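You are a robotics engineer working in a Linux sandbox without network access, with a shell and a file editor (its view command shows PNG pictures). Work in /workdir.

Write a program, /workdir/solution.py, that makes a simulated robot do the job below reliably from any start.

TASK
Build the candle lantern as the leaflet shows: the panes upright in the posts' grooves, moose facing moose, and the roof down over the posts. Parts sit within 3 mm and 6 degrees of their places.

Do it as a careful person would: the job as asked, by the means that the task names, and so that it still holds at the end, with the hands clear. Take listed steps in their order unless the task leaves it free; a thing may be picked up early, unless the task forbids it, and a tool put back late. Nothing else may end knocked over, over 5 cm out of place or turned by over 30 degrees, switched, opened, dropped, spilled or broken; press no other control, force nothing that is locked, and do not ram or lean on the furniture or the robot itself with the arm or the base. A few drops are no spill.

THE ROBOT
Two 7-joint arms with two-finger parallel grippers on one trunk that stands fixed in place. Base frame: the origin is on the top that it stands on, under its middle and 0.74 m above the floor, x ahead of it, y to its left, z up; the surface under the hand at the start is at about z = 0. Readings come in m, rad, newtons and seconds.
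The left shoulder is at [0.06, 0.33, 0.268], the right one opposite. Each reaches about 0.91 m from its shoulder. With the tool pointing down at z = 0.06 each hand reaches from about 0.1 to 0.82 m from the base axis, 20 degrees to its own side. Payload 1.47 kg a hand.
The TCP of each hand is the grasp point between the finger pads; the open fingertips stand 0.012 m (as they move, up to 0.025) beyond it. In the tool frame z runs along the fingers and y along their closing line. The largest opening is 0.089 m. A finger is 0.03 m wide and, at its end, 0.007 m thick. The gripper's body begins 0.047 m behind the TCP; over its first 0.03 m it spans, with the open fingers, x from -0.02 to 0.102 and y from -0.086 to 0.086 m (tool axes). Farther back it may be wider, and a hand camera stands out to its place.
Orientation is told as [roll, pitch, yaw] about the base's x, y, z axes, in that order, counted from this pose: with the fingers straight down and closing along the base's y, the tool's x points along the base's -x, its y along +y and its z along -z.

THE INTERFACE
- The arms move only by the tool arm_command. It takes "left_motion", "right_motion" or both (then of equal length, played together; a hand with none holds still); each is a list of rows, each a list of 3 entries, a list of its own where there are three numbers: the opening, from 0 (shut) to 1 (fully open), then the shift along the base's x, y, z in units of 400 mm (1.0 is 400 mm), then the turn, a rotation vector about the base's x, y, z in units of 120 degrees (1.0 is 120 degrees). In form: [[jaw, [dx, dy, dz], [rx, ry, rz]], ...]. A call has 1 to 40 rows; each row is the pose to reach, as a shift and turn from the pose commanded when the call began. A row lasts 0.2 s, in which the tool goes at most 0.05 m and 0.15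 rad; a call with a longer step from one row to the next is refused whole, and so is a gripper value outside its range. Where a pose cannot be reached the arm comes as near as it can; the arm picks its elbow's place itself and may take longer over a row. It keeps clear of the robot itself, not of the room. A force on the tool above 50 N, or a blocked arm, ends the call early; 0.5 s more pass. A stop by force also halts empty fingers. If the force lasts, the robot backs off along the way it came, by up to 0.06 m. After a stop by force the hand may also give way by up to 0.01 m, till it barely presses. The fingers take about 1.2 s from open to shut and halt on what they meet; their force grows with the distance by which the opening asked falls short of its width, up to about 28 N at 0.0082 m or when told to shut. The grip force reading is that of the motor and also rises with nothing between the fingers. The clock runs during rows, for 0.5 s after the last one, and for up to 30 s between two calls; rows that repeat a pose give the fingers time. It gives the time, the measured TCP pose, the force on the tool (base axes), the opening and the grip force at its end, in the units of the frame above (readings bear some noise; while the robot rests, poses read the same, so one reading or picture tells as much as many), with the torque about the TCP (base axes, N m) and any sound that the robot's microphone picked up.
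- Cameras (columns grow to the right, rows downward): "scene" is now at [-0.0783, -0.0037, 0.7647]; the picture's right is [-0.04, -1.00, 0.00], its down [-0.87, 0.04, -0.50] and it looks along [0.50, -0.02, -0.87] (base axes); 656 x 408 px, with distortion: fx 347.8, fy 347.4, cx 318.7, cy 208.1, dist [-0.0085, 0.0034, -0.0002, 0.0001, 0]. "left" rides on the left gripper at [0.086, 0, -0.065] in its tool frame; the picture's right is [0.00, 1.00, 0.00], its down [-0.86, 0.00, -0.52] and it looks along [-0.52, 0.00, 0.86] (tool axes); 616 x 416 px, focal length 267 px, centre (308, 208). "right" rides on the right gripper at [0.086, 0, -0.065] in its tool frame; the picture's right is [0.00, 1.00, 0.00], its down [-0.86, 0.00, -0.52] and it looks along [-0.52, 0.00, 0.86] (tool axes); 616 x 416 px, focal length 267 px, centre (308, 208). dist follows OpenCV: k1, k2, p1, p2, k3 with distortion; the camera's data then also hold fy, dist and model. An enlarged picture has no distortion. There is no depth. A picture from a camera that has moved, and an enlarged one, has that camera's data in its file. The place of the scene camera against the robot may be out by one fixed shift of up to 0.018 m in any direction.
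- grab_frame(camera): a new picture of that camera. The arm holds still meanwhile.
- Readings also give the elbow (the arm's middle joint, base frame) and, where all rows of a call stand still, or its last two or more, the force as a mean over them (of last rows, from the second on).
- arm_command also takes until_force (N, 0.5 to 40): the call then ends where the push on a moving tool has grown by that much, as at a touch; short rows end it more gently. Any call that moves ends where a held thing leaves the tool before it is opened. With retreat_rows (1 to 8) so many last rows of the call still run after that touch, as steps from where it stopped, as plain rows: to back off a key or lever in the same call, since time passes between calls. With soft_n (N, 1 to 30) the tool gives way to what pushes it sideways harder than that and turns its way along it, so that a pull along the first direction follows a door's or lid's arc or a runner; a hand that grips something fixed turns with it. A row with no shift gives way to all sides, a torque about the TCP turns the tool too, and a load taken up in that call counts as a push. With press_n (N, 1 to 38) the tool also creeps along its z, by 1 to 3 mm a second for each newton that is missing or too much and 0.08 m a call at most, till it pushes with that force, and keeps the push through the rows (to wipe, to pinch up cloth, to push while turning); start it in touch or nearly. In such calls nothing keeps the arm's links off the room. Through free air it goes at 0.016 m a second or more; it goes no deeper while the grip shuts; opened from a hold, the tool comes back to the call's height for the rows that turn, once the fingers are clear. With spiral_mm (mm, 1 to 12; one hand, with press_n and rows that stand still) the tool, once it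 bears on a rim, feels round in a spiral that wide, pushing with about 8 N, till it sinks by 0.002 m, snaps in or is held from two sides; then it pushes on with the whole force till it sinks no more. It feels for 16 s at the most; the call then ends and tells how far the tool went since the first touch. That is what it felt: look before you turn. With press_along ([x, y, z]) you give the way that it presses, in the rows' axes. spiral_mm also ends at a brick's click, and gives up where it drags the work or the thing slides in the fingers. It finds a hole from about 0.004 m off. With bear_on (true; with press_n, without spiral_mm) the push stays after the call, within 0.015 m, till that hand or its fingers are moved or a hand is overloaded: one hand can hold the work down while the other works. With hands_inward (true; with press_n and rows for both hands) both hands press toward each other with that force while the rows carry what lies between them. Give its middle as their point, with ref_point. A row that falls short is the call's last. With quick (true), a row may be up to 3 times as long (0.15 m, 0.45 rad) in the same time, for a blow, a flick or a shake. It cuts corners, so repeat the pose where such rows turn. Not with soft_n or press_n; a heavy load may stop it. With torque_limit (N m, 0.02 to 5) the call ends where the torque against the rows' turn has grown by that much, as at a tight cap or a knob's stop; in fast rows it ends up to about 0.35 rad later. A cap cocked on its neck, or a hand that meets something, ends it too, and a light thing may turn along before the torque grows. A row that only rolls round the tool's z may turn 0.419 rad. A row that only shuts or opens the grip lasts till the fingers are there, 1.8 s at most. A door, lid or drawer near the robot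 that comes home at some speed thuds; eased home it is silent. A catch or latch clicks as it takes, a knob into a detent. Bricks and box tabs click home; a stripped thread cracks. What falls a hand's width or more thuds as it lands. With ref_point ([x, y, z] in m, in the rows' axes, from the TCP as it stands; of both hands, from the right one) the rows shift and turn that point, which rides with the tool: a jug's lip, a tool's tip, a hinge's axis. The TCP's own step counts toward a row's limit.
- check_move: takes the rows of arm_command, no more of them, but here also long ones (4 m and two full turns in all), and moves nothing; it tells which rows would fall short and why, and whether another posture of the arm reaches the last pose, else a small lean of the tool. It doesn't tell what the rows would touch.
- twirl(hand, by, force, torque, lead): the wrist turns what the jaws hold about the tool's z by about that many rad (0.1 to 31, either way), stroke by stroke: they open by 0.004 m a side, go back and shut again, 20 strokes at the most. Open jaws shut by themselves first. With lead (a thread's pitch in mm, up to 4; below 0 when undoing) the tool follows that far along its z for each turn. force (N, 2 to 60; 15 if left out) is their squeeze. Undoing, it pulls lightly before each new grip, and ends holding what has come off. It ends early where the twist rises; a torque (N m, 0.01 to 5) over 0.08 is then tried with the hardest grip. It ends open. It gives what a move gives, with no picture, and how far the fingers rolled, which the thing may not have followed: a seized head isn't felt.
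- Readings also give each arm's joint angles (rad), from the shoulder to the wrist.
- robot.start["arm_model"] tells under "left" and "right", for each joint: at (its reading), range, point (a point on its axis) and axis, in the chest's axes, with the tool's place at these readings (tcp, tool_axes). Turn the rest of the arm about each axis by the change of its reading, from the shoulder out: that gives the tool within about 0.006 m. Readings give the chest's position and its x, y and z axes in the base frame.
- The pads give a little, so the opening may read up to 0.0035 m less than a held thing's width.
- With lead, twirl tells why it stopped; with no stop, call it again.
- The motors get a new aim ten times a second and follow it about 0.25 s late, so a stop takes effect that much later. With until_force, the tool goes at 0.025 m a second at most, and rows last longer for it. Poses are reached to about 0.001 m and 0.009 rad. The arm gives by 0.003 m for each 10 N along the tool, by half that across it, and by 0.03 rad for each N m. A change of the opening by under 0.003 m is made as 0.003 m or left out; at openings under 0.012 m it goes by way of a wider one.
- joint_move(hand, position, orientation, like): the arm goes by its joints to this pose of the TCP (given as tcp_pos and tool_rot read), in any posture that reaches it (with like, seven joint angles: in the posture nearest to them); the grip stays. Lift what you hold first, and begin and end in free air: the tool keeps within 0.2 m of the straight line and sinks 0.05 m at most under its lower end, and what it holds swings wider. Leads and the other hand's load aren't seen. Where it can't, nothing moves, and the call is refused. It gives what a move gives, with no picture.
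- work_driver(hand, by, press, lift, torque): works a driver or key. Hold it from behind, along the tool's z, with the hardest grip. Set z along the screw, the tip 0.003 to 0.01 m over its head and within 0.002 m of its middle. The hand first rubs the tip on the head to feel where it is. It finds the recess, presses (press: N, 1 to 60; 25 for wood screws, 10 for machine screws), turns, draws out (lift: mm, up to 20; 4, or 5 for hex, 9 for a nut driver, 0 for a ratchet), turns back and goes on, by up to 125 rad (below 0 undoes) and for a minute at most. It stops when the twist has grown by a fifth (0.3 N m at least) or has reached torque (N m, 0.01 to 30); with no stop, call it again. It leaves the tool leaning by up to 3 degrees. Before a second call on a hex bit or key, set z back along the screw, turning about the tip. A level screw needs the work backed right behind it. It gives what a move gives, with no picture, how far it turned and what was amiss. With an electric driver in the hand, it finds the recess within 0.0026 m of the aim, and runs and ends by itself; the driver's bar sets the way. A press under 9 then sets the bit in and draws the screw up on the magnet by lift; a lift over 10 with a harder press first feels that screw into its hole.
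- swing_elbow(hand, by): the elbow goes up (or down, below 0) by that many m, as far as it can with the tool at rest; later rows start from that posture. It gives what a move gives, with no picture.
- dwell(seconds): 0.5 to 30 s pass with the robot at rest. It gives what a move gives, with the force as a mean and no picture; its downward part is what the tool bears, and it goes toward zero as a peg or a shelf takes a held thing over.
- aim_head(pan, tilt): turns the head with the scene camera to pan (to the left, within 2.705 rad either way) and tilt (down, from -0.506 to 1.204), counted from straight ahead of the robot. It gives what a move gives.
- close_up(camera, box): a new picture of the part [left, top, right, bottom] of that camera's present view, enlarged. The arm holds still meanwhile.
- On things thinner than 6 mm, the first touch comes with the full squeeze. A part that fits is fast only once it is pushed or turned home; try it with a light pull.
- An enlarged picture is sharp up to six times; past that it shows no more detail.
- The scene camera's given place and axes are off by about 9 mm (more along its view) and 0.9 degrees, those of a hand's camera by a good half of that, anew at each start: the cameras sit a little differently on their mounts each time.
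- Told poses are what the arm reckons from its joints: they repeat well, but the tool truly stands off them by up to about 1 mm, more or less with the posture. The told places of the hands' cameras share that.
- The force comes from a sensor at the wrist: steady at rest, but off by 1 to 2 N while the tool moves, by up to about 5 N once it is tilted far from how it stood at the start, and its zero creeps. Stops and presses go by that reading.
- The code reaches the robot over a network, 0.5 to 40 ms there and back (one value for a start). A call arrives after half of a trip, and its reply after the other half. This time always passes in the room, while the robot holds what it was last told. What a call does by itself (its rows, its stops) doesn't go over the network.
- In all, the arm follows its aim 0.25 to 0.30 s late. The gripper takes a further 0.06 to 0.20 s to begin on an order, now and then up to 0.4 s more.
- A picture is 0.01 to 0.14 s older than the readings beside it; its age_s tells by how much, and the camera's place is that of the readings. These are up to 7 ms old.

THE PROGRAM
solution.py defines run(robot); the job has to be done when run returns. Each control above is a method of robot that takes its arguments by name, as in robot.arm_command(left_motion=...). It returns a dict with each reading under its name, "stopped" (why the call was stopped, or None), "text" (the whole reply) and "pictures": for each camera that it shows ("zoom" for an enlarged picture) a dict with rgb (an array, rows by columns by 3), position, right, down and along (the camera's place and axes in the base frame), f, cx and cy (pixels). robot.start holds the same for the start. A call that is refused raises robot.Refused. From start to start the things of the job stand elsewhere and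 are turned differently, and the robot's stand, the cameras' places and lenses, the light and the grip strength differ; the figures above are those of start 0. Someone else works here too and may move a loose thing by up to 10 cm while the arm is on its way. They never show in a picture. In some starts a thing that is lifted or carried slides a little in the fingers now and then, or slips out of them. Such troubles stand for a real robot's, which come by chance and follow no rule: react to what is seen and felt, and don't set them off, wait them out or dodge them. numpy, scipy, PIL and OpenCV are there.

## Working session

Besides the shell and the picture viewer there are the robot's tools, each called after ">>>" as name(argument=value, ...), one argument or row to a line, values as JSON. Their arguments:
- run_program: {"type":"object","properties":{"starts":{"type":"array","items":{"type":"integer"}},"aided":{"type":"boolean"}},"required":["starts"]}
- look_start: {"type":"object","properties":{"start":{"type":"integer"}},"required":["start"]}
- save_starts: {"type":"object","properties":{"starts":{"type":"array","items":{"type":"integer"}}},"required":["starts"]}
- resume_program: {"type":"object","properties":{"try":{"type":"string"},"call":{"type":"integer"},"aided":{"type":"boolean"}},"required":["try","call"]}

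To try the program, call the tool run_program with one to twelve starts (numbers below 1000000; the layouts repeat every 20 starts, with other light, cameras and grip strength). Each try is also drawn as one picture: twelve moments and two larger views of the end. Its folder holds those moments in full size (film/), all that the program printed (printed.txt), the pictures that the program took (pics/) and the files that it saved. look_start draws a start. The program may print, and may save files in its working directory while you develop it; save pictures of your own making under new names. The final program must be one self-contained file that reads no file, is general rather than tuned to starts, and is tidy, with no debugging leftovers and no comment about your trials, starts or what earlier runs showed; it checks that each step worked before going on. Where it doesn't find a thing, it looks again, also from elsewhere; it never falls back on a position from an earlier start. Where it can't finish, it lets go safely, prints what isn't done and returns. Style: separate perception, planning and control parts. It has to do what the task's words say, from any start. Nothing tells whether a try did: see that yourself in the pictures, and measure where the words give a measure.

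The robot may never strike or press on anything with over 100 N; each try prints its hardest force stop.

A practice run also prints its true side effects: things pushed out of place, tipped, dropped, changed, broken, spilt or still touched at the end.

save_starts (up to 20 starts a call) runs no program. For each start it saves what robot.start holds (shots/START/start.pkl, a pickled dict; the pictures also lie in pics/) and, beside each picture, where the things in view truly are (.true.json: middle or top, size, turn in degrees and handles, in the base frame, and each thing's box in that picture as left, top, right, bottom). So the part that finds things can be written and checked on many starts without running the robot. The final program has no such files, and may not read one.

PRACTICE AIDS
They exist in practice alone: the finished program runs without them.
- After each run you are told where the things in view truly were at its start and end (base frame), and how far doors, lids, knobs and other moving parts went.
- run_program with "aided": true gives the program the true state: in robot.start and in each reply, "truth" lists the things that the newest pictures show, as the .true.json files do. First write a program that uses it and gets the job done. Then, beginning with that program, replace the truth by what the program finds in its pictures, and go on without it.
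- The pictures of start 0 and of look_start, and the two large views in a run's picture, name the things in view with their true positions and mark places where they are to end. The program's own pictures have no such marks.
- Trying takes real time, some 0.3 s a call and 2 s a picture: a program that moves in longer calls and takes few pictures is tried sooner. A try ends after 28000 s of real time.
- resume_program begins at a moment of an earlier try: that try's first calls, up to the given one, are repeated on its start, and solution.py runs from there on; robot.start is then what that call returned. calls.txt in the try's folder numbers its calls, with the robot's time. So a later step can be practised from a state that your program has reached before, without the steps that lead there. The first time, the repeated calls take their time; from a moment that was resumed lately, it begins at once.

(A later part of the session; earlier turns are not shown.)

```bash
cd /workdir && cat dev/p3a_hunt.py dev/p3b_bench.py dev/p9_debug.py dev/x_inject.py build.sh inj.sh lg ctx
```

```text
class Hunt:
    """Finds a fallen part in any pose: the pose in which its skin covers most of its tones and its
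    sketch lies best on edges, in all the views together.  What known things account for counts
    neither for nor against a pose."""

    def __init__(self, views, shape, things):
        self.views, self.shape, self.random = views, shape, np.random.default_rng(0)
        tones, middles, areas = zip(*shape.skin)
        kinds = list(dict.fromkeys(tones))
        self.layers = np.array([kinds.index(kind) for kind in tones])
        self.patches = np.array(middles) - shape.middle
        self.areas = np.array(areas) / (np.linalg.norm(areas, axis=1).sum() / 4)
        runs = [np.linspace(a, b, round(np.linalg.norm(b - a) / 0.014) + 1) for a, b in shape.sketch]
        self.strokes = np.concatenate([path(run) for run in runs]) - shape.middle
        self.length = np.linalg.norm(self.strokes[:, 1] - self.strokes[:, 0], axis=1).sum()
        self.ranges = [view.camera.eye[2] / -view.camera.pose[2, 2] for view in views]
        self.tone_maps, self.unexplained = [], []
        for view, far in zip(views, self.ranges):
            scale = view.camera.f / far
            hidden = view.covered_by([thing for thing in things if thing.shape.middle[2] > RACK_TOP], 0.002 * scale)
            self.tone_maps.append(np.array([self.evidence(view, kind, things, hidden, scale) for kind in kinds]))
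            for thing in things:
                lines = view.camera.pixels(apply(thing.pose, thing.shape.edges)).astype(np.int32)
                cv2.polylines(hidden, lines, False, 1, int(0.003 * scale) + 1)
            self.unexplained.append(1 - hidden)

    @staticmethod
    def evidence(view, tones, things, hidden, scale):
        """From 1 where a pixel shows the first of these tones to -1 where it shows none of them."""
        layers = []
        for tone, most in zip(tones, (1.0, 0.5)):
            alike = [thing for thing in things if thing.shape.middle[2] > RACK_TOP and (
                tone in ("ink", "walnut") or not thing.shape.skin or tone in thing.shape.skin[0][0])]
            layers.append(np.clip(2 * view.colours[tone] - 1, hidden - 1, most * (1 - view.covered_by(alike, 0.002 * scale))))
        return cv2.GaussianBlur(np.max(layers, axis=0), (0, 0), 0.0025 * scale)

    @lru_cache(maxsize=3)
    def edge_maps(self, reach):
        out = []
        for view, far, unexplained in zip(self.views, self.ranges, self.unexplained):
            pixels = max(1, round(reach * view.camera.f / far))
            disc = cv2.getStructuringElement(cv2.MORPH_ELLIPSE, (2 * pixels + 1,) * 2)
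            spread = [cv2.GaussianBlur(cv2.dilate(m * unexplained, disc), (0, 0), 0.5 + pixels / 2) for m in view.edge_maps]
            out.append((np.array(spread) - 0.3) * unexplained)
        return out

    @staticmethod
    def lookup(maps, layers, view, pixels):
        at = np.clip(pixels + 0.5, 0, view.camera.size - 1).astype(int)
        return maps[layers, at[..., 1], at[..., 0]] * view.camera.shows(pixels)

    def scores(self, turns, middles, reach):
        turns = turns.as_matrix().transpose(0, 2, 1)
        patches, areas = self.patches @ turns + middles[:, None], self.areas @ turns
        starts, ends = (self.strokes[:, k] @ turns + middles[:, None] for k in (0, 1))
        total = 0
        for view, far, tones, edges in zip(self.views, self.ranges, self.tone_maps, self.edge_maps(reach)):
            rays = view.camera.eye - patches
            shown = np.maximum((areas * rays).sum(axis=-1), 0) / np.linalg.norm(rays, axis=-1) ** 3 * far ** 2
            total += 0.3 * (shown * self.lookup(tones, self.layers, view, view.camera.pixels(patches))).sum(axis=1)
            first, last = view.camera.pixels(starts), view.camera.pixels(ends)
            runs = (last - first) @ (1, 1j)
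            facing = np.rint((np.angle(runs) + QUARTER) / np.pi * DIRECTIONS).astype(int) % DIRECTIONS
            shown = np.abs(runs) * far / view.camera.f / self.length
            total += 2 * (shown * self.lookup(edges, facing, view, (first + last) / 2)).sum(axis=1)
        return total / min(len(self.views), 3) - 0.7 * middles[:, 2]

    def grounded(self, turns, middles):
        """The middles, lifted where the part would sink into the bench."""
        depth = -(turns.as_matrix()[:, 2] @ self.strokes[:, 0].T).min(axis=1)
        return np.c_[middles[:, :2], np.maximum(middles[:, 2], depth)]

    def seeds(self, count):
        """Points over the bench that show the part's tone."""
        points = self.random.uniform(np.r_[BENCH_LOW - 0.05, 0], np.r_[BENCH_HIGH + 0.1, 0.07], (300000, 3))
        weights = sum(np.maximum(self.lookup(maps, 0, view, view.camera.pixels(points)), 0)
                      for view, maps in zip(self.views, self.tone_maps)) ** 3 + 1e-9
        return self.random.choice(points, count, p=weights / weights.sum())

    def best(self, count=20000, climbers=80, tries=24):
        """The score and the pose of the best of many that climb from random poses, most of them lying."""
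        yaws, flips = self.random.uniform(0, 2 * np.pi, count), self.random.integers(0, 2, count)
        tilts = self.random.normal(0, 1, (count, 2)) * self.random.choice([0.05, 0.25, 1.0], (count, 1))
        turns = Rotation.from_euler("ZXZ", np.c_[yaws, tilts[:, 0] + QUARTER, tilts[:, 1] + np.pi * flips])
        middles = self.grounded(turns, self.seeds(count) + self.random.normal(0, 0.012, (count, 3)))
        scores = np.concatenate([self.scores(turns[k:k + 2000], middles[k:k + 2000], 0.004) for k in range(0, count, 2000)])
        for step in np.geomspace(0.012, 0.0005, 36):
            kept = np.argsort(-scores)[:climbers if step > 0.003 else climbers // 4]
            parents = np.repeat(kept, tries)
            changes = self.random.normal(0, step, (len(parents), 6)) * (self.random.random((len(parents), 6)) < 0.5)
            changes[::tries] = 0
            flips = np.zeros((len(parents), 3))
            flips[1::tries, 0], flips[2::tries, 1], flips[3::tries, 1] = np.pi, QUARTER, -QUARTER
            turns = turns[parents] * Rotation.from_rotvec(flips) * Rotation.from_rotvec(changes[:, 3:] / (0.05, 0.05, 0.02))
            middles = self.grounded(turns, middles[parents] + turns.apply(changes[:, :3]))
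            scores = self.scores(turns, middles, 0.004 if step > 0.005 else 0.002 if step > 0.0015 else 0.001)
            winners = np.arange(len(kept)) * tries + scores.reshape(-1, tries).argmax(axis=1)
            turns, middles, scores = turns[winners], middles[winners], scores[winners]
        k = scores.argmax()
        return float(scores[k]), pose(middles[k], turns[k].as_rotvec()) @ pose(-self.shape.middle)


GOOD_FIT, GOOD_MATCH = 0.55, 0.4
STANDING = 0.7    # a part that leans less than this can be taken by its top


class Bench:
    """What is known of the things on the bench, and how pictures renew it."""

    def __init__(self):
        self.fixtures = [Thing(MAST, np.eye(4)), Thing(NEIGHBOUR, np.eye(4))]
        self.base = self.leaflet = self.other_hand = None
        self.racks, self.parts, self.prints = [], [], {}

    def things(self, but=()):
        known = self.fixtures + [self.base, self.leaflet, self.other_hand] + self.racks + self.parts
        return [thing for thing in known if thing is not None and thing not in but and not thing.lost]

    def lose(self, part):
        """Notes that a part is no longer where it was."""
        part.put(part.pose)
        part.lost, part.shape = True, PLAIN_POST if part.shape is POST else part.shape

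    def standing_in(self, holder):
        return [part for part in self.parts if part.holder is holder and not (part.lost or part.fallen)]

    def blockers(self, view, thing, but=()):
        """The bodies that may hide parts of the thing."""
        near = [other for other in self.things(but=[thing, *but, *self.fixtures])
                if distance(other.pose, thing.pose) < 0.35]
        return view.fingers + [solid for other in near for solid in other.solids()]

    def whole(self, thing):
        """The shape of a thing with all that stands in it."""
        members = [(part.shape, part.place) for part in self.standing_in(thing)]
        if not members:
            return thing.shape
        return joined(thing.shape.name, [(thing.shape, np.eye(4))] + members, thing.shape.period)

    def pick_out(self, view, shape, low, high, yaws=None):
        """The best place of the shape that is on the bench, not in the leaflet's pictures."""
        fits = []
        for score, place in spot(view, shape, low, high, yaws):
            printed = self.leaflet and self.leaflet.solids()[0].gap(place[:3, 3] + 0.01 * UP) < 0
            if score > 0.4 and not printed:
                fit = EdgeFit(view, shape, place, on_bench(0.008, 0.12 if shape.period else 0),
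                              view.fingers).best()
                fits.append((score + fit.support / 2, fit))
        return max(fits, key=lambda pair: pair[0])[1] if fits else None

    def discover(self, view):
        """Finds everything in a picture of the whole bench.  Returns the names of what it lacks."""
        post_rack, pane_rack = Thing(POST_RACK, np.eye(4)), Thing(PANE_RACK, np.eye(4))
        candle, roof = Thing(CANDLE, np.eye(4)), Thing(ROOF, np.eye(4))
        panes = [Thing(SLOTTED_PANE, slot, pane_rack) for slot in PANE_SLOTS]
        self.base, self.leaflet, self.racks = Thing(BASE, np.eye(4)), None, [post_rack, pane_rack]
        self.parts = [candle, roof] + [Thing(PLAIN_POST, hole, post_rack) for hole in POST_HOLES] + panes
        fit = self.pick_out(view, LEAFLET, (0.35, -0.3), (0.7, 0.3), np.arange(-0.5, 0.51, 0.025))
        self.leaflet = Thing(LEAFLET, fit.pose) if fit else None
        lacking = []
        for thing in (self.base, post_rack, pane_rack, candle, roof):
            fit = self.pick_out(view, self.whole(thing), BENCH_LOW, BENCH_HIGH)
            if fit is None or fit.support < 0.45:
                lacking.append(thing.shape.name)
            else:
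                thing.place = fit.pose
        for part in self.parts:
            part.home = Thing(part.shape, part.place, part.holder)
        self.prints = {pane: mooseness(view, pane.pose) for pane in panes}
        self.name_panes()
        return lacking

    def name_panes(self):
        """The two reddest panes are the moose."""
        for pane, shape in zip(sorted(self.prints, key=self.prints.get), (PINE, PINE, MOOSE, MOOSE)):
            pane.shape = shape

    def follow(self, view, thing, reach=0.13, least=GOOD_FIT):
        """Finds an upright thing again that may have been moved.  Returns whether it did."""
        low, high = (np.clip(thing.pose[:2, 3] + shift, BENCH_LOW - 0.05, BENCH_HIGH + 0.05) for shift in (-reach, reach))
        yaws = yaw_of(thing.pose) + np.arange(-0.8, 0.81, 0.08) if thing.shape.period else None
        fit = self.pick_out(view, self.whole(thing), low, high, yaws)
        if fit is None or fit.support < least:
            return False
        thing.place = fit.pose
        return True

    @staticmethod
    def shift_of(thing, before):
        """How far the thing's farthest point is from where it was."""
        return np.linalg.norm(thing.points() - apply(before, thing.shape.skeleton), axis=1).max()

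    def measure(self, view, thing, spread, frame=None, least=GOOD_FIT):
        """Renews the thing's pose from a close view.  Returns whether the thing was there."""
        fit = EdgeFit(view, thing.shape, thing.pose, spread, self.blockers(view, thing), frame).best()
        if fit.support < least:
            return False
        thing.put(fit.pose, thing.holder)
        return True

    def measure_lantern(self, view, slack):
        """Renews the base's pose from the edges of the base and of the posts in it."""
        posts = [part for part in self.standing_in(self.base) if part.shape is POST]
        shape = joined("lantern", [(BASE, np.eye(4))] + [(POST, post.place) for post in posts])
        blockers = self.blockers(view, self.base, but=posts)
        fit = EdgeFit(view, shape, self.base.pose, on_bench(slack, 0.05), blockers).best()
        if fit.support >= GOOD_FIT:
            self.base.place = fit.pose
        return fit.support >= GOOD_FIT

    def measure_part(self, view, part):
        """Measures a part that is to be taken.  Returns whether it was there."""
        shape, blockers = PLAIN_POST if part.shape is POST else part.shape, self.blockers(view, part)
        if part.fallen:
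            fit = fallen_part(view, shape, part.pose, blockers)
        elif shape in PANES:
            guess = straightened(part.pose)
            fit = EdgeFit(view, SLOTTED_PANE, guess, (0.006, 0.006, 0, 0.045, 0, 0.02), blockers,
                          guess @ pose((0, 0, 0.009))).best()
            if not edge_strength(view, shape.telltale, shape, fit.pose, blockers) > GOOD_FIT:
                return False
        else:
            spread = on_bench(0.007, 0.05) if shape is PLAIN_POST else on_bench(0.012, 0.08 if shape.period else 0)
            fit = EdgeFit(view, shape, part.pose, spread, blockers).best()
        if fit.support < GOOD_FIT:
            return False
        if shape is PLAIN_POST and lean_of(fit.pose) < STANDING:
            fit.pose, clearness = groove_turn(view, fit.pose, blockers)
            if clearness < 0.2:
                return False
            part.shape = POST
        part.put(fit.pose, part.holder)
        if shape in PANES and not part.fallen:
            self.prints[part] += 4 * mooseness(view, part.pose)
            self.name_panes()
        return True

    def hunt(self, views, part):
        """The score and the pose of the best match for a lost part in these views."""
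        return Hunt(views, part.shape, self.things(but=self.fixtures[:1])).best()


# ---------------- DEBUG (dev only) ----------------
import re as _re, time as _time, pickle as _pickle, sys as _sys
np.set_printoptions(suppress=True, precision=2, linewidth=200)
_LOG = open('log.txt', 'w'); _N = [0]; _T0 = _time.time(); _TRUTH = {}; _CALLS = [0]
def _log(*a): print('%4.0f c%d' % (_time.time() - _T0, _CALLS[0]), *a, file=_LOG, flush=True)
def _p(T): return '%s y%.1f r%s' % ((T[:3, 3] * 1e3).round(1), np.degrees(yaw_of(T)), (np.array([-T[1, 2], T[0, 2]]) * 1e3).round(0))
_best = EdgeFit.best
def _best2(self):
    f = _best(self); v = self.view
    if not hasattr(v, 'number'): v.number = _N[0]; _N[0] += 1; v.drawn = v.rgb.astype(np.uint8).copy(); v.lines = 0
    P, N = visible_edges(v.camera, self.shape, f.pose, self.blockers, 2000)
    if len(P):
        uv = v.camera.pixels(apply(f.pose, P)); found = v.nearest_edges(uv, N, 1.5)[1]
        for (a, b), ok in zip(np.rint(uv).astype(int), found): v.drawn[b, a] = (0, 255, 255) if ok else (0, 0, 255)
    v.lines += 1
    cv2.putText(v.drawn, '%d %s %.2f' % (v.number, self.shape.name, f.support), (4, 13 * v.lines), 0, .4, (255, 255, 255), 1)
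    cv2.imwrite('v%03d.png' % v.number, v.drawn[..., ::-1])
    d = inverse(self.frame) @ f.pose @ inverse(self.inner)
    _log('   fit v%d %s s%.2f n%d' % (v.number, self.shape.name, f.support, len(P)), _p(f.pose), 'd', (d[:3, 3] * 1e3).round(1), (Rotation.from_matrix(d[:3, :3]).as_rotvec() * 1e3).round(0))
    _pickle.dump(dict(rgb=v.rgb.astype(np.uint8), cam=(v.camera.pose, v.camera.f, v.camera.centre, v.camera.size), hand=v.hand, opening=v.opening, name=self.shape.name, guess=self.frame @ self.inner, frame=self.frame, spread=self.spread, pose=f.pose,
        blockers=[(s.normals, s.offsets) for s in self.blockers]), open('v%03d_%d.pkl' % (v.number, v.lines), 'wb')) if v.lines < 4 else None
    return f
EdgeFit.best = _best2
class _Spy:
    def __init__(s, r): s.r = r; s.start = r.start; s.Refused = r.Refused
    def __getattr__(s, n):
        def call(**k):
            try: r = getattr(s.r, n)(**k)
            except s.r.Refused as e:
                _log('REFUSED', n, e); raise
            _CALLS[0] += 1
            if n == 'close_up' and 'truth' in r:
                for arm in _JOB[0].arms.values():
                    if arm.load:
                        ts = [t for t in r['truth'] if np.linalg.norm(np.array(t['centre']) - arm.hand.pose[:3, 3]) < 0.085]
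                        for t in ts: _log('   TRUE in hand', t['name'], apply(inverse(arm.hand.pose), t['centre']) * 1e3, 'tilt', t.get('tilt'), 'yaw', round(np.degrees(wrap(np.radians(t['yaw']) - yaw_of(arm.hand.pose)))))
            if n == 'arm_command':
                for h in ('left', 'right'):
                    if h + '_motion' in k:
                        _log(' ', h[0], len(k[h + '_motion']), 'g%s' % k['until_force'] if 'until_force' in k else '', 't%.1f' % r['t'], (np.array(r[h + '_tcp_pos']) * 1e3).round(1), r[h + '_tool_rot'], 'F', r[h + '_force'], 'w', r[h + '_grip_width'], 'e%.2f' % r[h + '_elbow'][2], ('STOP ' + str(r['stopped']) + ' || ' + ('' if 'as much as was asked' in r['stopped'] else r['text'][:600].replace('\n', ' '))) if r['stopped'] else '', 'SHORT' if 'short' in r['text'] else '')
                for l in r['text'].split('\n'):
                    if 'sound' in l or 'heard' in l or 'short' in l: _log('    TEXT', l[:300])
            elif n == 'check_move':
                if 'fall short' in r['text']: _log('  check', _re.sub(r'row [0-9, ]+ ', '', r['text'][:400].replace('\n', ' '))[:200])
            elif n not in ('close_up', 'grab_frame'): _log(' ', n, r.get('stopped'))
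            return r
        return call
def _trace(cls, name):
    f = getattr(cls, name)
    def g(*a, **k):
        name == 'choose' or _log(name.upper(), *[x.side if isinstance(x, Arm) else x.shape.name if isinstance(x, Thing) else '' for x in a[1:]])
        try: r = f(*a, **k)
        except Setback as e:
            if not hasattr(e, 'told'): e.told = 1; _log('SETBACK', e)
            raise
        if name == 'calibrate': d = inverse(CAMERA_MOUNT) @ a[1].mount; _log('mount', d[:3, 3] * 1e3, Rotation.from_matrix(d[:3, :3]).as_rotvec() * 1e3, _p(a[0].bench.base.pose))
        if name == 'choose' and r: _log('plan %.2f' % r.cost, r.side, 'PUSH/LAY' if r.grip is None else 'SIDE w%.3f' % r.grip.width if r.seat is None else '', *[_p(h) for h in r.hands])
        if name == 'search': _log('searched', a[1].lost, a[1].fallen, a[1].middle * 1e3, 'lean %.0f' % np.degrees(lean_of(a[1].pose)))
        if name in ('measure_load', 'feel_pane'): _log('grip', _p(a[1].load.place))
        if name == 'insert': _log('inserted', r, _p(inverse(a[0].bench.base.pose) @ a[1].load.pose) if a[1].load else '')
        return r
    setattr(cls, name, g)
for _n, _f in list(vars(Job).items()):
    if callable(_f) and _n not in ('__init__', 'use', 'next_step', 'posts_near', 'run', 'measure_seat', 'is_seated', 'holder', 'missing', 'work', 'pick_by_side', 'overview', 'plan_taking', 'look_over'): _trace(Job, _n)
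_cal = calibrate_mount
def calibrate_mount(*a):
    r = _cal(*a); _log('   errors', r[2] * 1e3); return r
_JOB = []; _init = Job.__init__
def _init2(s, r): _JOB.append(s); _init(s, r)
Job.__init__ = _init2
_SNAP = True
def _snapshot(robot):
    job = _JOB[0]
    if not job.next_step(): return
    v = job.head.look_at_bench()
    _pickle.dump(dict(rgb=v.rgb.astype(np.uint8), cam=(v.camera.pose, v.camera.f, v.camera.centre, v.camera.size), things=[(t.shape.name, t.pose) for t in job.bench.things()]), open('end.pkl', 'wb'))
_run = run
def run(robot):
    _run(_Spy(robot))
    if _SNAP: _snapshot(robot)
    print('real %.0fs, %d calls' % (_time.time() - _T0, _CALLS[0]))

# ---- injected drops (dev only)
_fetch = Job.fetch; _COUNT = [0]; _DROPS = []
def _truth_near(job, part, tag):
    r = job.robot.r.grab_frame(camera='scene')
    ts = [t for t in r.get('truth', []) if part.shape.name.split()[-1] == t['name'].split()[-1]]
    if ts:
        t = min(ts, key=lambda t: np.linalg.norm(part.middle - t['centre']))
        _log('TRUTH', tag, t['name'], np.array(t['centre']) * 1e3, 'tilt', t['tilt'], 'yaw', t['yaw'], '| err', (part.middle - t['centre']) * 1e3, 'lean %.0f' % np.degrees(lean_of(part.pose)))
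def _fetch2(job, shapes, seats):
    if not _DROPS:
        st = job.robot.start
        rng = np.random.default_rng(int(abs(st['pictures']['scene']['position'][0]) * 1e7) + int(st['pictures']['scene']['rgb'].sum()) % 9999 + _SEED)
        _DROPS.append(rng); _DROPS.append(_WHICH(rng))
    arm = _fetch(job, shapes, seats); rng = _DROPS[0]
    n = len(job.bench.standing_in(job.bench.base))
    if arm and n in _DROPS[1]:
        _DROPS[1].remove(n); part = arm.load; a = rng.uniform(0, 7)
        hang = arm.aim[2, 3] - part.pose[2, 3]
        arm.go(shifted(at_height(arm.aim, hang + rng.uniform(.12, .18)), rng.uniform(.003, .007) * np.array([np.cos(a), np.sin(a), 0])))
        arm.load = None; job.bench.lose(part); arm.set_opening(0.06)
        raise Setback('INJECTED drop of ' + part.shape.name)
    return arm
Job.fetch = _fetch2
_search = Job.search
def _search2(job, part):
    _search(job, part)
    if not part.lost: _truth_near(job, part, 'search')
    print('  search:', part.shape.name, 'lost' if part.lost else 'fallen' if part.fallen else 'standing', (part.middle * 1e3).round(), 'lean %.0f' % np.degrees(lean_of(part.pose)))
Job.search = _search2
_pbs = Job.pick_by_side
def _pbs2(job, arm, plan):
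    _truth_near(job, plan.part, 'side'); return _pbs(arm, plan)
Job.pick_by_side = _pbs2
_hunt = Bench.hunt
def _hunt2(b, views, part):
    s, T = _hunt(b, views, part); _log('hunt', len(views), 's%.2f' % s, apply(T, part.shape.middle) * 1e3, 'lean %.0f' % np.degrees(lean_of(T)))
    _pickle.dump(dict(views=[dict(rgb=v.rgb.astype(np.uint8), cam=(v.camera.pose, v.camera.f, v.camera.centre, v.camera.size), hand=v.hand, opening=v.opening) for v in views], known=[(t.shape.name, t.pose) for t in b.things()], name=part.shape.name, pose=T, score=s), open('hunt%03d.pkl' % _CALLS[0], 'wb'))
    return s, T
Bench.hunt = _hunt2
#!/bin/bash
cd /workdir/dev
cat p1_geom.py p2_shapes.py p3_percept.py p3a_hunt.py p3b_bench.py p4_plan.py p5_control.py p6_job.py > ../solution.py
[ "$1" = final ] || cat p9_debug.py >> ../solution.py
python3 -c "import ast;ast.parse(open('/workdir/solution.py').read())"
#!/bin/bash
cd /workdir; ./build.sh; echo "_SEED = $1; _WHICH = lambda rng: $2" >> solution.py; cat dev/x_inject.py >> solution.py
#!/bin/bash
# lg RUN PATTERN [N] : compact log
grep -E "$2" runs/$1*/log.txt | sed -E 's/ +/ /g; s/\[ /[/g; s/STOP stopped in (row [0-9]+).*asked.*/TOUCH \1/; s/r\[-?0\. -?0\.\]//g; s/^runs\/[0-9]+_start([0-9]+)\/log.txt:/S\1/' | cut -c1-${W:-170} | tail -n ${3:-200}
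#!/bin/bash
# ctx RUN PATTERN BEFORE AFTER [nth]
f=$(ls runs/$1/log.txt); n=$(grep -nE "$2" $f | sed -n ${5:-1}p | cut -d: -f1)
sed -n "$((n-$3)),$((n+$4))p" $f | sed -E 's/^ *[0-9]+ //; s/ +/ /g; s/\[ /[/g; s/STOP stopped in (row [0-9]+).*asked.*/TOUCH \1/; s/r\[-?0\. -?0\.\]//g; s/ t[0-9.]+ / /' | cut -c1-${W:-175}
```

```bash
cd /workdir && grep -n "_SEED =" solution.py; ls runs | tail -8; ./inj.sh 1 "[0, int(rng.integers(1,5)), int(rng.integers(5,9))]" && python3 -c "import solution" && rm -f log.txt
```

```text
2208:_SEED = 0; _WHICH = lambda rng: [0, int(rng.integers(1,5)), int(rng.integers(5,9))]
023_start28
023_start29
024_start0
024_start1
024_start2
024_start3
024_start4
024_start5
```

```bash
cd /workdir && ./inj.sh 0 "[0, int(rng.integers(1,5)), int(rng.integers(5,9))]" && python3 -c "import solution" && rm -f log.txt
```

```text
(no output)
```

>>> run_program(
  starts=[0,1,2,3,4,5,6,7],
  aided=true,
)

```text
start 0: the program ran to its end; ended at 788 s after 541 calls; force stops 0; side effects: none; picture: runs/025_start0/film.png
truly, at the start (base frame, m): lantern base middle [0.344, -0.007, 0.017], turned 77.0 degrees; pillar candle middle [0.524, 0.261, 0.03], turned 84.0 degrees; grooved post middle [0.3, 0.28, 0.075], turned -59.0 degrees; grooved post middle [0.351, 0.311, 0.075], turned 31.0 degrees; grooved post middle [0.331, 0.229, 0.075], turned 31.0 degrees; grooved post middle [0.382, 0.26, 0.075], turned -149.0 degrees; moose pane middle [0.387, -0.234, 0.062], turned -66.0 degrees; pine pane middle [0.427, -0.325, 0.062], turned -66.0 degrees; moose pane middle [0.478, -0.303, 0.062], turned -66.0 degrees; pine pane middle [0.438, -0.211, 0.062], turned -66.0 degrees; copper roof middle [0.231, -0.232, 0.035],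 turned 81.0 degrees; pane block middle [0.432, -0.268, 0.012], turned -66.0 degrees; lantern leaflet middle [0.641, 0.01, 0.133], turned -89.0 degrees; post block middle [0.341, 0.27, 0.012], turned -59.0 degrees
truly, at the end (base frame, m): lantern base middle [0.344, -0.007, 0.017], turned 77.0 degrees; pillar candle middle [0.344, -0.008, 0.052], turned 112.0 degrees; grooved post middle [0.379, -0.063, 0.073], turned -103.0 degrees; grooved post middle [0.399, 0.028, 0.073], turned -13.0 degrees; grooved post middle [0.31, 0.048, 0.073], turned 77.0 degrees; grooved post middle [0.289, -0.042, 0.073], turned 168.0 degrees; moose pane middle [0.335, -0.052, 0.078], turned -13.0 degrees; pine pane middle [0.299, 0.004, 0.078], turned 77.0 degrees; moose pane middle [0.355, 0.037, 0.078], turned -13.0 degrees; pine pane middle [0.39, -0.017, 0.078], turned -103.0 degrees; copper roof middle [0.344, -0.007, 0.16], turned 77.0 degrees; pressure gauge middle [0.276, 0.64, 0.021], turned -90.0 degrees; filter pad middle [0.451, 0.537, 0.071], turned -90.0 degrees; hollow frame middle [0.451, 0.572, 0.071], turned -90.0 degrees; end plate middle [0.451, 0.502, 0.071], turned -90.0 degrees; filter pad middle [0.451, 0.607, 0.071], turned -90.0 degrees
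Setback: INJECTED drop of candle
  search: candle fallen [567. 289.  19.] lean 88
Setback: INJECTED drop of post
  search: post fallen [318. 384.  11.] lean 90
Setback: INJECTED drop of moose pane
  search: moose pane fallen [ 544. -288.   15.] lean 103
The lantern is built.
real 1057s, 533 calls

start 1: the program ran to its end; ended at 108 s after 79 calls; force stops 0; side effects: none; picture: runs/025_start1/film.png
truly, at the start (base frame, m): lantern base middle [0.36, 0.036, 0.017], turned 91.0 degrees; pillar candle middle [0.486, 0.109, 0.03], turned 21.0 degrees; grooved post middle [0.401, 0.284, 0.075], turned -103.0 degrees; grooved post middle [0.459, 0.271, 0.075], turned -13.0 degrees; grooved post middle [0.387, 0.226, 0.075], turned -13.0 degrees; grooved post middle [0.446, 0.212, 0.075], turned 167.0 degrees; moose pane middle [0.401, -0.244, 0.062], turned -63.0 degrees; pine pane middle [0.445, -0.333, 0.062], turned -63.0 degrees; moose pane middle [0.495, -0.308, 0.062], turned -63.0 degrees; pine pane middle [0.451, -0.219, 0.062], turned -63.0 degrees; copper roof middle [0.128, -0.127, 0.035], turned 9.0 degrees; pane block middle [0.448, -0.276, 0.012], turned -63.0 degrees; post block middle [0.423, 0.248, 0.012], turned -103.0 degrees; lantern leaflet middle [0.641, 0.07, 0.133], turned -95.0 degrees; end plate middle [0.451, 0.502, 0.071], turned -90.0 degrees
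truly, at the end (base frame, m): lantern base middle [0.36, 0.036, 0.017], turned 91.0 degrees; pillar candle middle [0.503, 0.213, 0.018], turned 118.0 degrees; grooved post middle [0.401, 0.284, 0.075], turned -103.0 degrees; grooved post middle [0.459, 0.271, 0.075], turned -13.0 degrees; grooved post middle [0.387, 0.226, 0.075], turned -13.0 degrees; grooved post middle [0.446, 0.212, 0.075], turned 167.0 degrees; moose pane middle [0.401, -0.244, 0.062], turned -63.0 degrees; pine pane middle [0.445, -0.333, 0.062], turned -63.0 degrees; moose pane middle [0.495, -0.308, 0.062], turned -63.0 degrees; pine pane middle [0.451, -0.219, 0.062], turned -63.0 degrees; copper roof middle [0.128, -0.127, 0.035], turned 9.0 degrees; pressure gauge middle [0.276, 0.64, 0.021], turned -90.0 degrees; filter pad middle [0.451, 0.537, 0.071], turned -90.0 degrees; hollow frame middle [0.451, 0.572, 0.071], turned -90.0 degrees; end plate middle [0.451, 0.502, 0.071], turned -90.0 degrees; filter pad middle [0.451, 0.607, 0.071], turned -90.0 degrees
Setback: INJECTED drop of candle
  search: candle fallen [502. 211.  20.] lean 89
Setback: no way to reach the candle
Setback: no way to reach the candle
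Setback: no way to reach the candle
Setback: no way to reach the candle
Setback: no way to reach the candle
Setback: no way to reach the candle
Setback: no way to reach the candle
Not done: candle, post, post, post, post, moose pane, moose pane, pine pane, pine pane, roof
real 137s, 78 calls

start 2: the program ran to its end; ended at 644 s after 478 calls; force stops 0; side effects: none; picture: runs/025_start2/film.png
truly, at the start (base frame, m): lantern base middle [0.173, 0.182, 0.017], turned 53.0 degrees; pillar candle middle [0.432, 0.108, 0.03], turned -107.0 degrees; grooved post middle [0.371, 0.268, 0.075], turned -75.0 degrees; grooved post middle [0.429, 0.283, 0.075], turned 15.0 degrees; grooved post middle [0.386, 0.21, 0.075], turned 15.0 degrees; grooved post middle [0.444, 0.225, 0.075], turned -165.0 degrees; moose pane middle [0.326, -0.146, 0.062], turned -80.0 degrees; pine pane middle [0.344, -0.245, 0.062], turned -80.0 degrees; moose pane middle [0.398, -0.235, 0.062], turned -80.0 degrees; pine pane middle [0.381, -0.137, 0.062], turned -80.0 degrees; copper roof middle [0.195, -0.164, 0.035], turned 145.0 degrees; post block middle [0.408, 0.247, 0.012], turned -75.0 degrees; lantern leaflet middle [0.609, 0.003, 0.133], turned -89.0 degrees; pane block middle [0.362, -0.191, 0.012], turned -80.0 degrees; end plate middle [0.451, 0.502, 0.071], turned -90.0 degrees; filter pad middle [0.451, 0.537, 0.071], turned -90.0 degrees
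truly, at the end (base frame, m): lantern base middle [0.173, 0.182, 0.017], turned 53.0 degrees; pillar candle middle [0.173, 0.182, 0.052], turned 100.0 degrees; grooved post middle [0.281, 0.001, 0.01], turned 0.0 degrees; grooved post middle [0.237, 0.19, 0.073], turned -37.0 degrees; grooved post middle [0.109, 0.173, 0.073], turned 143.0 degrees; grooved post middle [0.182, 0.117, 0.073], turned -127.0 degrees; moose pane middle [0.326, -0.146, 0.062], turned -80.0 degrees; pine pane middle [0.344, -0.245, 0.062], turned -80.0 degrees; moose pane middle [0.398, -0.235, 0.062], turned -80.0 degrees; pine pane middle [0.381, -0.137, 0.062], turned -80.0 degrees; copper roof middle [0.195, -0.164, 0.035], turned 145.0 degrees; pressure gauge middle [0.276, 0.64, 0.021], turned -90.0 degrees; filter pad middle [0.451, 0.537, 0.071], turned -90.0 degrees; hollow frame middle [0.451, 0.572, 0.071], turned -90.0 degrees; end plate middle [0.451, 0.502, 0.071], turned -90.0 degrees; filter pad middle [0.451, 0.607, 0.071], turned -90.0 degrees
Setback: INJECTED drop of candle
  search: candle fallen [469. 127.  19.] lean 86
Setback: INJECTED drop of post
  search: post fallen [370.  98.  15.] lean 88
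Setback: no way to reach the post
Setback: no way to reach the post
Setback: no way to reach the post
Setback: no way to reach the post
Setback: no way to reach the post
Setback: the fingers missed the post
  search: post fallen [355.  34.  13.] lean 91
Setback: no way to reach the post
Not done: post, moose pane, moose pane, pine pane, pine pane, roof
real 834s, 467 calls

start 3: the program ran to its end; ended at 118 s after 241 calls; force stops 0; side effects: none; picture: runs/025_start3/film.png
truly, at the start (base frame, m): lantern base middle [0.369, 0.071, 0.017], turned -180.0 degrees; pillar candle middle [0.223, 0.361, 0.03], turned -104.0 degrees; grooved post middle [0.282, 0.262, 0.075], turned -92.0 degrees; grooved post middle [0.342, 0.26, 0.075], turned -2.0 degrees; grooved post middle [0.28, 0.202, 0.075], turned -2.0 degrees; grooved post middle [0.34, 0.2, 0.075], turned 178.0 degrees; moose pane middle [0.347, -0.122, 0.062], turned -87.0 degrees; pine pane middle [0.353, -0.222, 0.062], turned -87.0 degrees; moose pane middle [0.409, -0.218, 0.062], turned -87.0 degrees; pine pane middle [0.402, -0.118, 0.062], turned -87.0 degrees; copper roof middle [0.208, -0.292, 0.035], turned -56.0 degrees; pane block middle [0.378, -0.17, 0.012], turned -87.0 degrees; post block middle [0.311, 0.231, 0.012], turned -92.0 degrees; lantern leaflet middle [0.55, 0.02, 0.133], turned -90.0 degrees; end plate middle [0.351, 0.502, 0.071], turned -90.0 degrees
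truly, at the end (base frame, m): lantern base middle [0.369, 0.071, 0.017], turned -180.0 degrees; pillar candle middle [0.219, 0.406, 0.018], turned -176.0 degrees; grooved post middle [0.282, 0.262, 0.075], turned -92.0 degrees; grooved post middle [0.342, 0.26, 0.075], turned -2.0 degrees; grooved post middle [0.28, 0.202, 0.075], turned -2.0 degrees; grooved post middle [0.34, 0.2, 0.075], turned 178.0 degrees; moose pane middle [0.347, -0.122, 0.062], turned -87.0 degrees; pine pane middle [0.353, -0.222, 0.062], turned -87.0 degrees; moose pane middle [0.409, -0.218, 0.062], turned -87.0 degrees; pine pane middle [0.402, -0.118, 0.062], turned -87.0 degrees; copper roof middle [0.208, -0.292, 0.035], turned -56.0 degrees; filter pad middle [0.351, 0.537, 0.071], turned -90.0 degrees; hollow frame middle [0.351, 0.572, 0.071], turned -90.0 degrees; end plate middle [0.351, 0.502, 0.071], turned -90.0 degrees; filter pad middle [0.351, 0.607, 0.071], turned -90.0 degrees; waffle plate middle [0.351, 0.642, 0.071], turned 90.0 degrees
Setback: INJECTED drop of candle
  search: candle fallen [219. 406.  18.] lean 91
Setback: no way to reach the candle
Setback: no way to reach the candle
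Setback: no way to reach the candle
Setback: no way to reach the candle
Setback: no way to reach the candle
Setback: no way to reach the candle
Setback: no way to reach the candle
Not done: candle, post, post, post, post, moose pane, moose pane, pine pane, pine pane, roof
real 243s, 240 calls

start 4: the program ran to its end; ended at 808 s after 562 calls; force stops 1, the hardest at 55 N; side effects: none; picture: runs/025_start4/film.png
truly, at the start (base frame, m): lantern base middle [0.358, 0.018, 0.017], turned 1.0 degrees; pillar candle middle [0.202, 0.049, 0.03], turned 129.0 degrees; grooved post middle [0.301, 0.231, 0.075], turned -120.0 degrees; grooved post middle [0.353, 0.2, 0.075], turned -30.0 degrees; grooved post middle [0.271, 0.179, 0.075], turned -30.0 degrees; grooved post middle [0.323, 0.149, 0.075], turned 150.0 degrees; moose pane middle [0.394, -0.197, 0.062], turned -93.0 degrees; pine pane middle [0.389, -0.296, 0.062], turned -93.0 degrees; moose pane middle [0.444, -0.299, 0.062], turned -93.0 degrees; pine pane middle [0.45, -0.2, 0.062], turned -93.0 degrees; copper roof middle [0.128, -0.174, 0.035], turned -35.0 degrees; lantern leaflet middle [0.561, 0.122, 0.133], turned -91.0 degrees; pane block middle [0.419, -0.248, 0.012], turned -93.0 degrees; post block middle [0.312, 0.19, 0.012], turned -120.0 degrees
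truly, at the end (base frame, m): lantern base middle [0.359, 0.018, 0.017], turned 1.0 degrees; grooved post middle [0.405, -0.028, 0.073], turned -89.0 degrees; grooved post middle [0.404, 0.064, 0.073], turned 1.0 degrees; grooved post middle [0.313, -0.029, 0.073], turned -178.0 degrees; grooved post middle [0.312, 0.063, 0.073], turned 91.0 degrees; moose pane middle [0.405, 0.019, 0.078], turned -90.0 degrees; moose pane middle [0.313, 0.018, 0.078], turned -90.0 degrees; pine pane middle [0.36, -0.028, 0.078], turned 1.0 degrees; copper roof middle [0.359, 0.017, 0.16], turned -89.0 degrees; filter pad middle [0.401, 0.537, 0.071], turned -90.0 degrees; hollow frame middle [0.401, 0.572, 0.071], turned -90.0 degrees; end plate middle [0.401, 0.502, 0.071], turned -90.0 degrees; filter pad middle [0.401, 0.607, 0.071], turned -90.0 degrees; pressure gauge middle [0.226, 0.64, 0.021], turned -90.0 degrees; waffle plate middle [0.401, 0.642, 0.071], turned 90.0 degrees; filter pad middle [0.401, 0.677, 0.071], turned -90.0 degrees
Setback: INJECTED drop of candle
  search: candle fallen [166.  21.  18.] lean 89
Setback: INJECTED drop of post
  search: post fallen [320. 307.  21.] lean 97
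Setback: INJECTED drop of pine pane
  search: pine pane fallen [ 444. -288.   27.] lean 90
Setback: the right arm was stopped: stopped in row 2 (right hand): the force on the tool passed its limit at 55 N (the readings are from after the stop); the commanded pose is now the measured one
  search: pine pane fallen [ 461. -302.   27.] lean 89
The lantern is built.
real 1099s, 553 calls

start 5: the program ran to its end; ended at 429 s after 438 calls; force stops 0; side effects: none; picture: runs/025_start5/film.png
truly, at the start (base frame, m): lantern base middle [0.397, 0.048, 0.017], turned -89.0 degrees; pillar candle middle [0.173, 0.239, 0.03], turned 166.0 degrees; grooved post middle [0.327, 0.222, 0.075], turned -80.0 degrees; grooved post middle [0.387, 0.232, 0.075], turned 10.0 degrees; grooved post middle [0.337, 0.163, 0.075], turned 10.0 degrees; grooved post middle [0.397, 0.173, 0.075], turned -170.0 degrees; moose pane middle [0.333, -0.258, 0.062], turned -90.0 degrees; pine pane middle [0.334, -0.358, 0.062], turned -90.0 degrees; moose pane middle [0.39, -0.358, 0.062], turned -90.0 degrees; pine pane middle [0.389, -0.258, 0.062], turned -90.0 degrees; copper roof middle [0.22, -0.009, 0.035], turned 1.0 degrees; pane block middle [0.361, -0.308, 0.012], turned -90.0 degrees; post block middle [0.362, 0.197, 0.012], turned -80.0 degrees; lantern leaflet middle [0.595, -0.021, 0.133], turned -89.0 degrees; end plate middle [0.401, 0.452, 0.071], turned -90.0 degrees
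truly, at the end (base frame, m): lantern base middle [0.397, 0.048, 0.017], turned -89.0 degrees; pillar candle middle [0.396, 0.048, 0.052], turned 19.0 degrees; grooved post middle [0.443, 0.002, 0.073], turned -88.0 degrees; grooved post middle [0.441, 0.095, 0.073], turned 2.0 degrees; grooved post middle [0.461, 0.164, 0.01], turned 138.0 degrees; grooved post middle [0.351, 0.0, 0.073], turned -179.0 degrees; moose pane middle [0.333, -0.258, 0.062], turned -90.0 degrees; pine pane middle [0.334, -0.358, 0.062], turned -90.0 degrees; moose pane middle [0.39, -0.358, 0.062], turned -90.0 degrees; pine pane middle [0.389, -0.258, 0.062], turned -90.0 degrees; copper roof middle [0.22, -0.009, 0.035], turned 1.0 degrees; hollow frame middle [0.401, 0.522, 0.071], turned -90.0 degrees; filter pad middle [0.401, 0.557, 0.071], turned -90.0 degrees; pressure gauge middle [0.226, 0.59, 0.021], turned -90.0 degrees; filter pad middle [0.401, 0.487, 0.071], turned -90.0 degrees; waffle plate middle [0.401, 0.592, 0.071], turned 90.0 degrees
Setback: INJECTED drop of candle
  search: candle fallen [139. 203.  18.] lean 91
Setback: INJECTED drop of post
  search: post fallen [456. 160.  21.] lean 96
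  search: post fallen [460. 164.  11.] lean 90
Setback: no way to reach the post
Setback: no way to reach the post
Setback: no way to reach the post
Setback: no way to reach the post
Setback: no way to reach the post
Setback: no way to reach the post
Setback: no way to reach the post
Setback: no way to reach the post
Not done: post, moose pane, moose pane, pine pane, pine pane, roof
real 602s, 432 calls

start 6: the program ran to its end; ended at 262 s after 244 calls; force stops 0; side effects: none; picture: runs/025_start6/film.png
truly, at the start (base frame, m): lantern base middle [0.382, 0.052, 0.017], turned 65.0 degrees; pillar candle middle [0.235, 0.155, 0.03], turned -72.0 degrees; grooved post middle [0.346, 0.315, 0.075], turned -71.0 degrees; grooved post middle [0.403, 0.334, 0.075], turned 19.0 degrees; grooved post middle [0.365, 0.258, 0.075], turned 19.0 degrees; grooved post middle [0.422, 0.277, 0.075], turned -161.0 degrees; moose pane middle [0.379, -0.184, 0.062], turned -109.0 degrees; pine pane middle [0.346, -0.279, 0.062], turned -109.0 degrees; moose pane middle [0.399, -0.297, 0.062], turned -109.0 degrees; pine pane middle [0.432, -0.202, 0.062], turned -109.0 degrees; copper roof middle [0.115, -0.183, 0.035], turned -71.0 degrees; lantern leaflet middle [0.591, 0.082, 0.133], turned -92.0 degrees; pane block middle [0.389, -0.241, 0.012], turned -109.0 degrees; post block middle [0.384, 0.296, 0.012], turned -71.0 degrees
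truly, at the end (base frame, m): lantern base middle [0.382, 0.052, 0.017], turned 65.0 degrees; pillar candle middle [0.382, 0.052, 0.052], turned -74.0 degrees; grooved post middle [0.358, 0.43, 0.01], turned -52.0 degrees; grooved post middle [0.36, 0.113, 0.073], turned 65.0 degrees; grooved post middle [0.443, 0.074, 0.073], turned -25.0 degrees; grooved post middle [0.404, -0.009, 0.073], turned -115.0 degrees; moose pane middle [0.379, -0.184, 0.062], turned -109.0 degrees; pine pane middle [0.346, -0.279, 0.062], turned -109.0 degrees; moose pane middle [0.399, -0.297, 0.062], turned -109.0 degrees; pine pane middle [0.432, -0.202, 0.062], turned -109.0 degrees; copper roof middle [0.115, -0.183, 0.035], turned -71.0 degrees; end plate middle [0.401, 0.552, 0.071], turned -90.0 degrees; filter pad middle [0.401, 0.587, 0.071], turned -90.0 degrees; hollow frame middle [0.401, 0.622, 0.071], turned -90.0 degrees; filter pad middle [0.401, 0.657, 0.071], turned -90.0 degrees; pressure gauge middle [0.226, 0.69, 0.021], turned -90.0 degrees
Setback: the candle is not between the fingers
  search: candle standing [258. 201.  30.] lean 0
Setback: INJECTED drop of candle
  search: candle standing [250. 202.  30.] lean 0
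Setback: INJECTED drop of post
  search: post fallen [358. 428.  12.] lean 89
Setback: no way to reach the post
Setback: no way to reach the post
Setback: no way to reach the post
Setback: no way to reach the post
Setback: no way to reach the post
Setback: no way to reach the post
Setback: no way to reach the post
Not done: post, moose pane, moose pane, pine pane, pine pane, roof
real 368s, 241 calls

start 7: the program ran to its end; ended at 301 s after 203 calls; force stops 5, the hardest at 103 N; side effects: none; picture: runs/025_start7/film.png
truly, at the start (base frame, m): lantern base middle [0.179, 0.084, 0.017], turned -49.0 degrees; pillar candle middle [0.375, -0.077, 0.03], turned 78.0 degrees; grooved post middle [0.288, 0.336, 0.075], turned -118.0 degrees; grooved post middle [0.341, 0.308, 0.075], turned -28.0 degrees; grooved post middle [0.26, 0.283, 0.075], turned -28.0 degrees; grooved post middle [0.313, 0.255, 0.075], turned 152.0 degrees; moose pane middle [0.27, -0.185, 0.062], turned -82.0 degrees; pine pane middle [0.283, -0.284, 0.062], turned -82.0 degrees; moose pane middle [0.338, -0.276, 0.062], turned -82.0 degrees; pine pane middle [0.325, -0.177, 0.062], turned -82.0 degrees; copper roof middle [0.055, -0.145, 0.035], turned -116.0 degrees; lantern leaflet middle [0.549, 0.052, 0.133], turned -88.0 degrees; post block middle [0.301, 0.296, 0.012], turned -118.0 degrees; pane block middle [0.304, -0.23, 0.012], turned -82.0 degrees; end plate middle [0.351, 0.552, 0.071], turned -90.0 degrees; filter pad middle [0.351, 0.587, 0.071], turned -90.0 degrees
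truly, at the end (base frame, m): lantern base middle [0.179, 0.084, 0.017], turned -49.0 degrees; pillar candle middle [0.51, -0.32, 0.018], turned -90.0 degrees; grooved post middle [0.288, 0.336, 0.075], turned -118.0 degrees; grooved post middle [0.341, 0.308, 0.075], turned -28.0 degrees; grooved post middle [0.26, 0.283, 0.075], turned -28.0 degrees; grooved post middle [0.313, 0.255, 0.075], turned 152.0 degrees; moose pane middle [0.27, -0.185, 0.062], turned -82.0 degrees; pine pane middle [0.283, -0.284, 0.062], turned -82.0 degrees; moose pane middle [0.338, -0.276, 0.062], turned -82.0 degrees; pine pane middle [0.325, -0.177, 0.062], turned -82.0 degrees; copper roof middle [0.055, -0.145, 0.035], turned -116.0 degrees; end plate middle [0.351, 0.552, 0.071], turned -90.0 degrees; filter pad middle [0.351, 0.587, 0.071], turned -90.0 degrees; hollow frame middle [0.351, 0.622, 0.071], turned -90.0 degrees; filter pad middle [0.351, 0.657, 0.071], turned -90.0 degrees; waffle plate middle [0.351, 0.692, 0.071], turned 90.0 degrees
Setback: INJECTED drop of candle
  search: candle fallen [ 406. -121.   20.] lean 87
Setback: no way to reach the candle
Setback: no way to reach the candle
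Setback: the right arm was stopped: stopped in row 7 (right hand): the force on the tool passed its limit at 50 N (the readings are from after the stop); the commanded pose is now the measured one
Setback: the right arm was stopped: stopped in row 13 (right hand): the force on the tool passed its limit at 94 N (the readings are from after the stop); the commanded pose is now the measured one
Setback: the right arm was stopped: stopped in row 13 (right hand): the force on the tool passed its limit at 103 N (the readings are from after the stop); the commanded pose is now the measured one
Setback: the right arm was stopped: stopped in row 13 (right hand): the force on the tool passed its limit at 88 N (the readings are from after the stop); the commanded pose is now the measured one
Setback: the right arm was stopped: stopped in row 13 (right hand): the force on the tool passed its limit at 86 N (the readings are from after the stop); the commanded pose is now the measured one
Not done: candle, post, post, post, post, moose pane, moose pane, pine pane, pine pane, roof
real 374s, 198 calls
```

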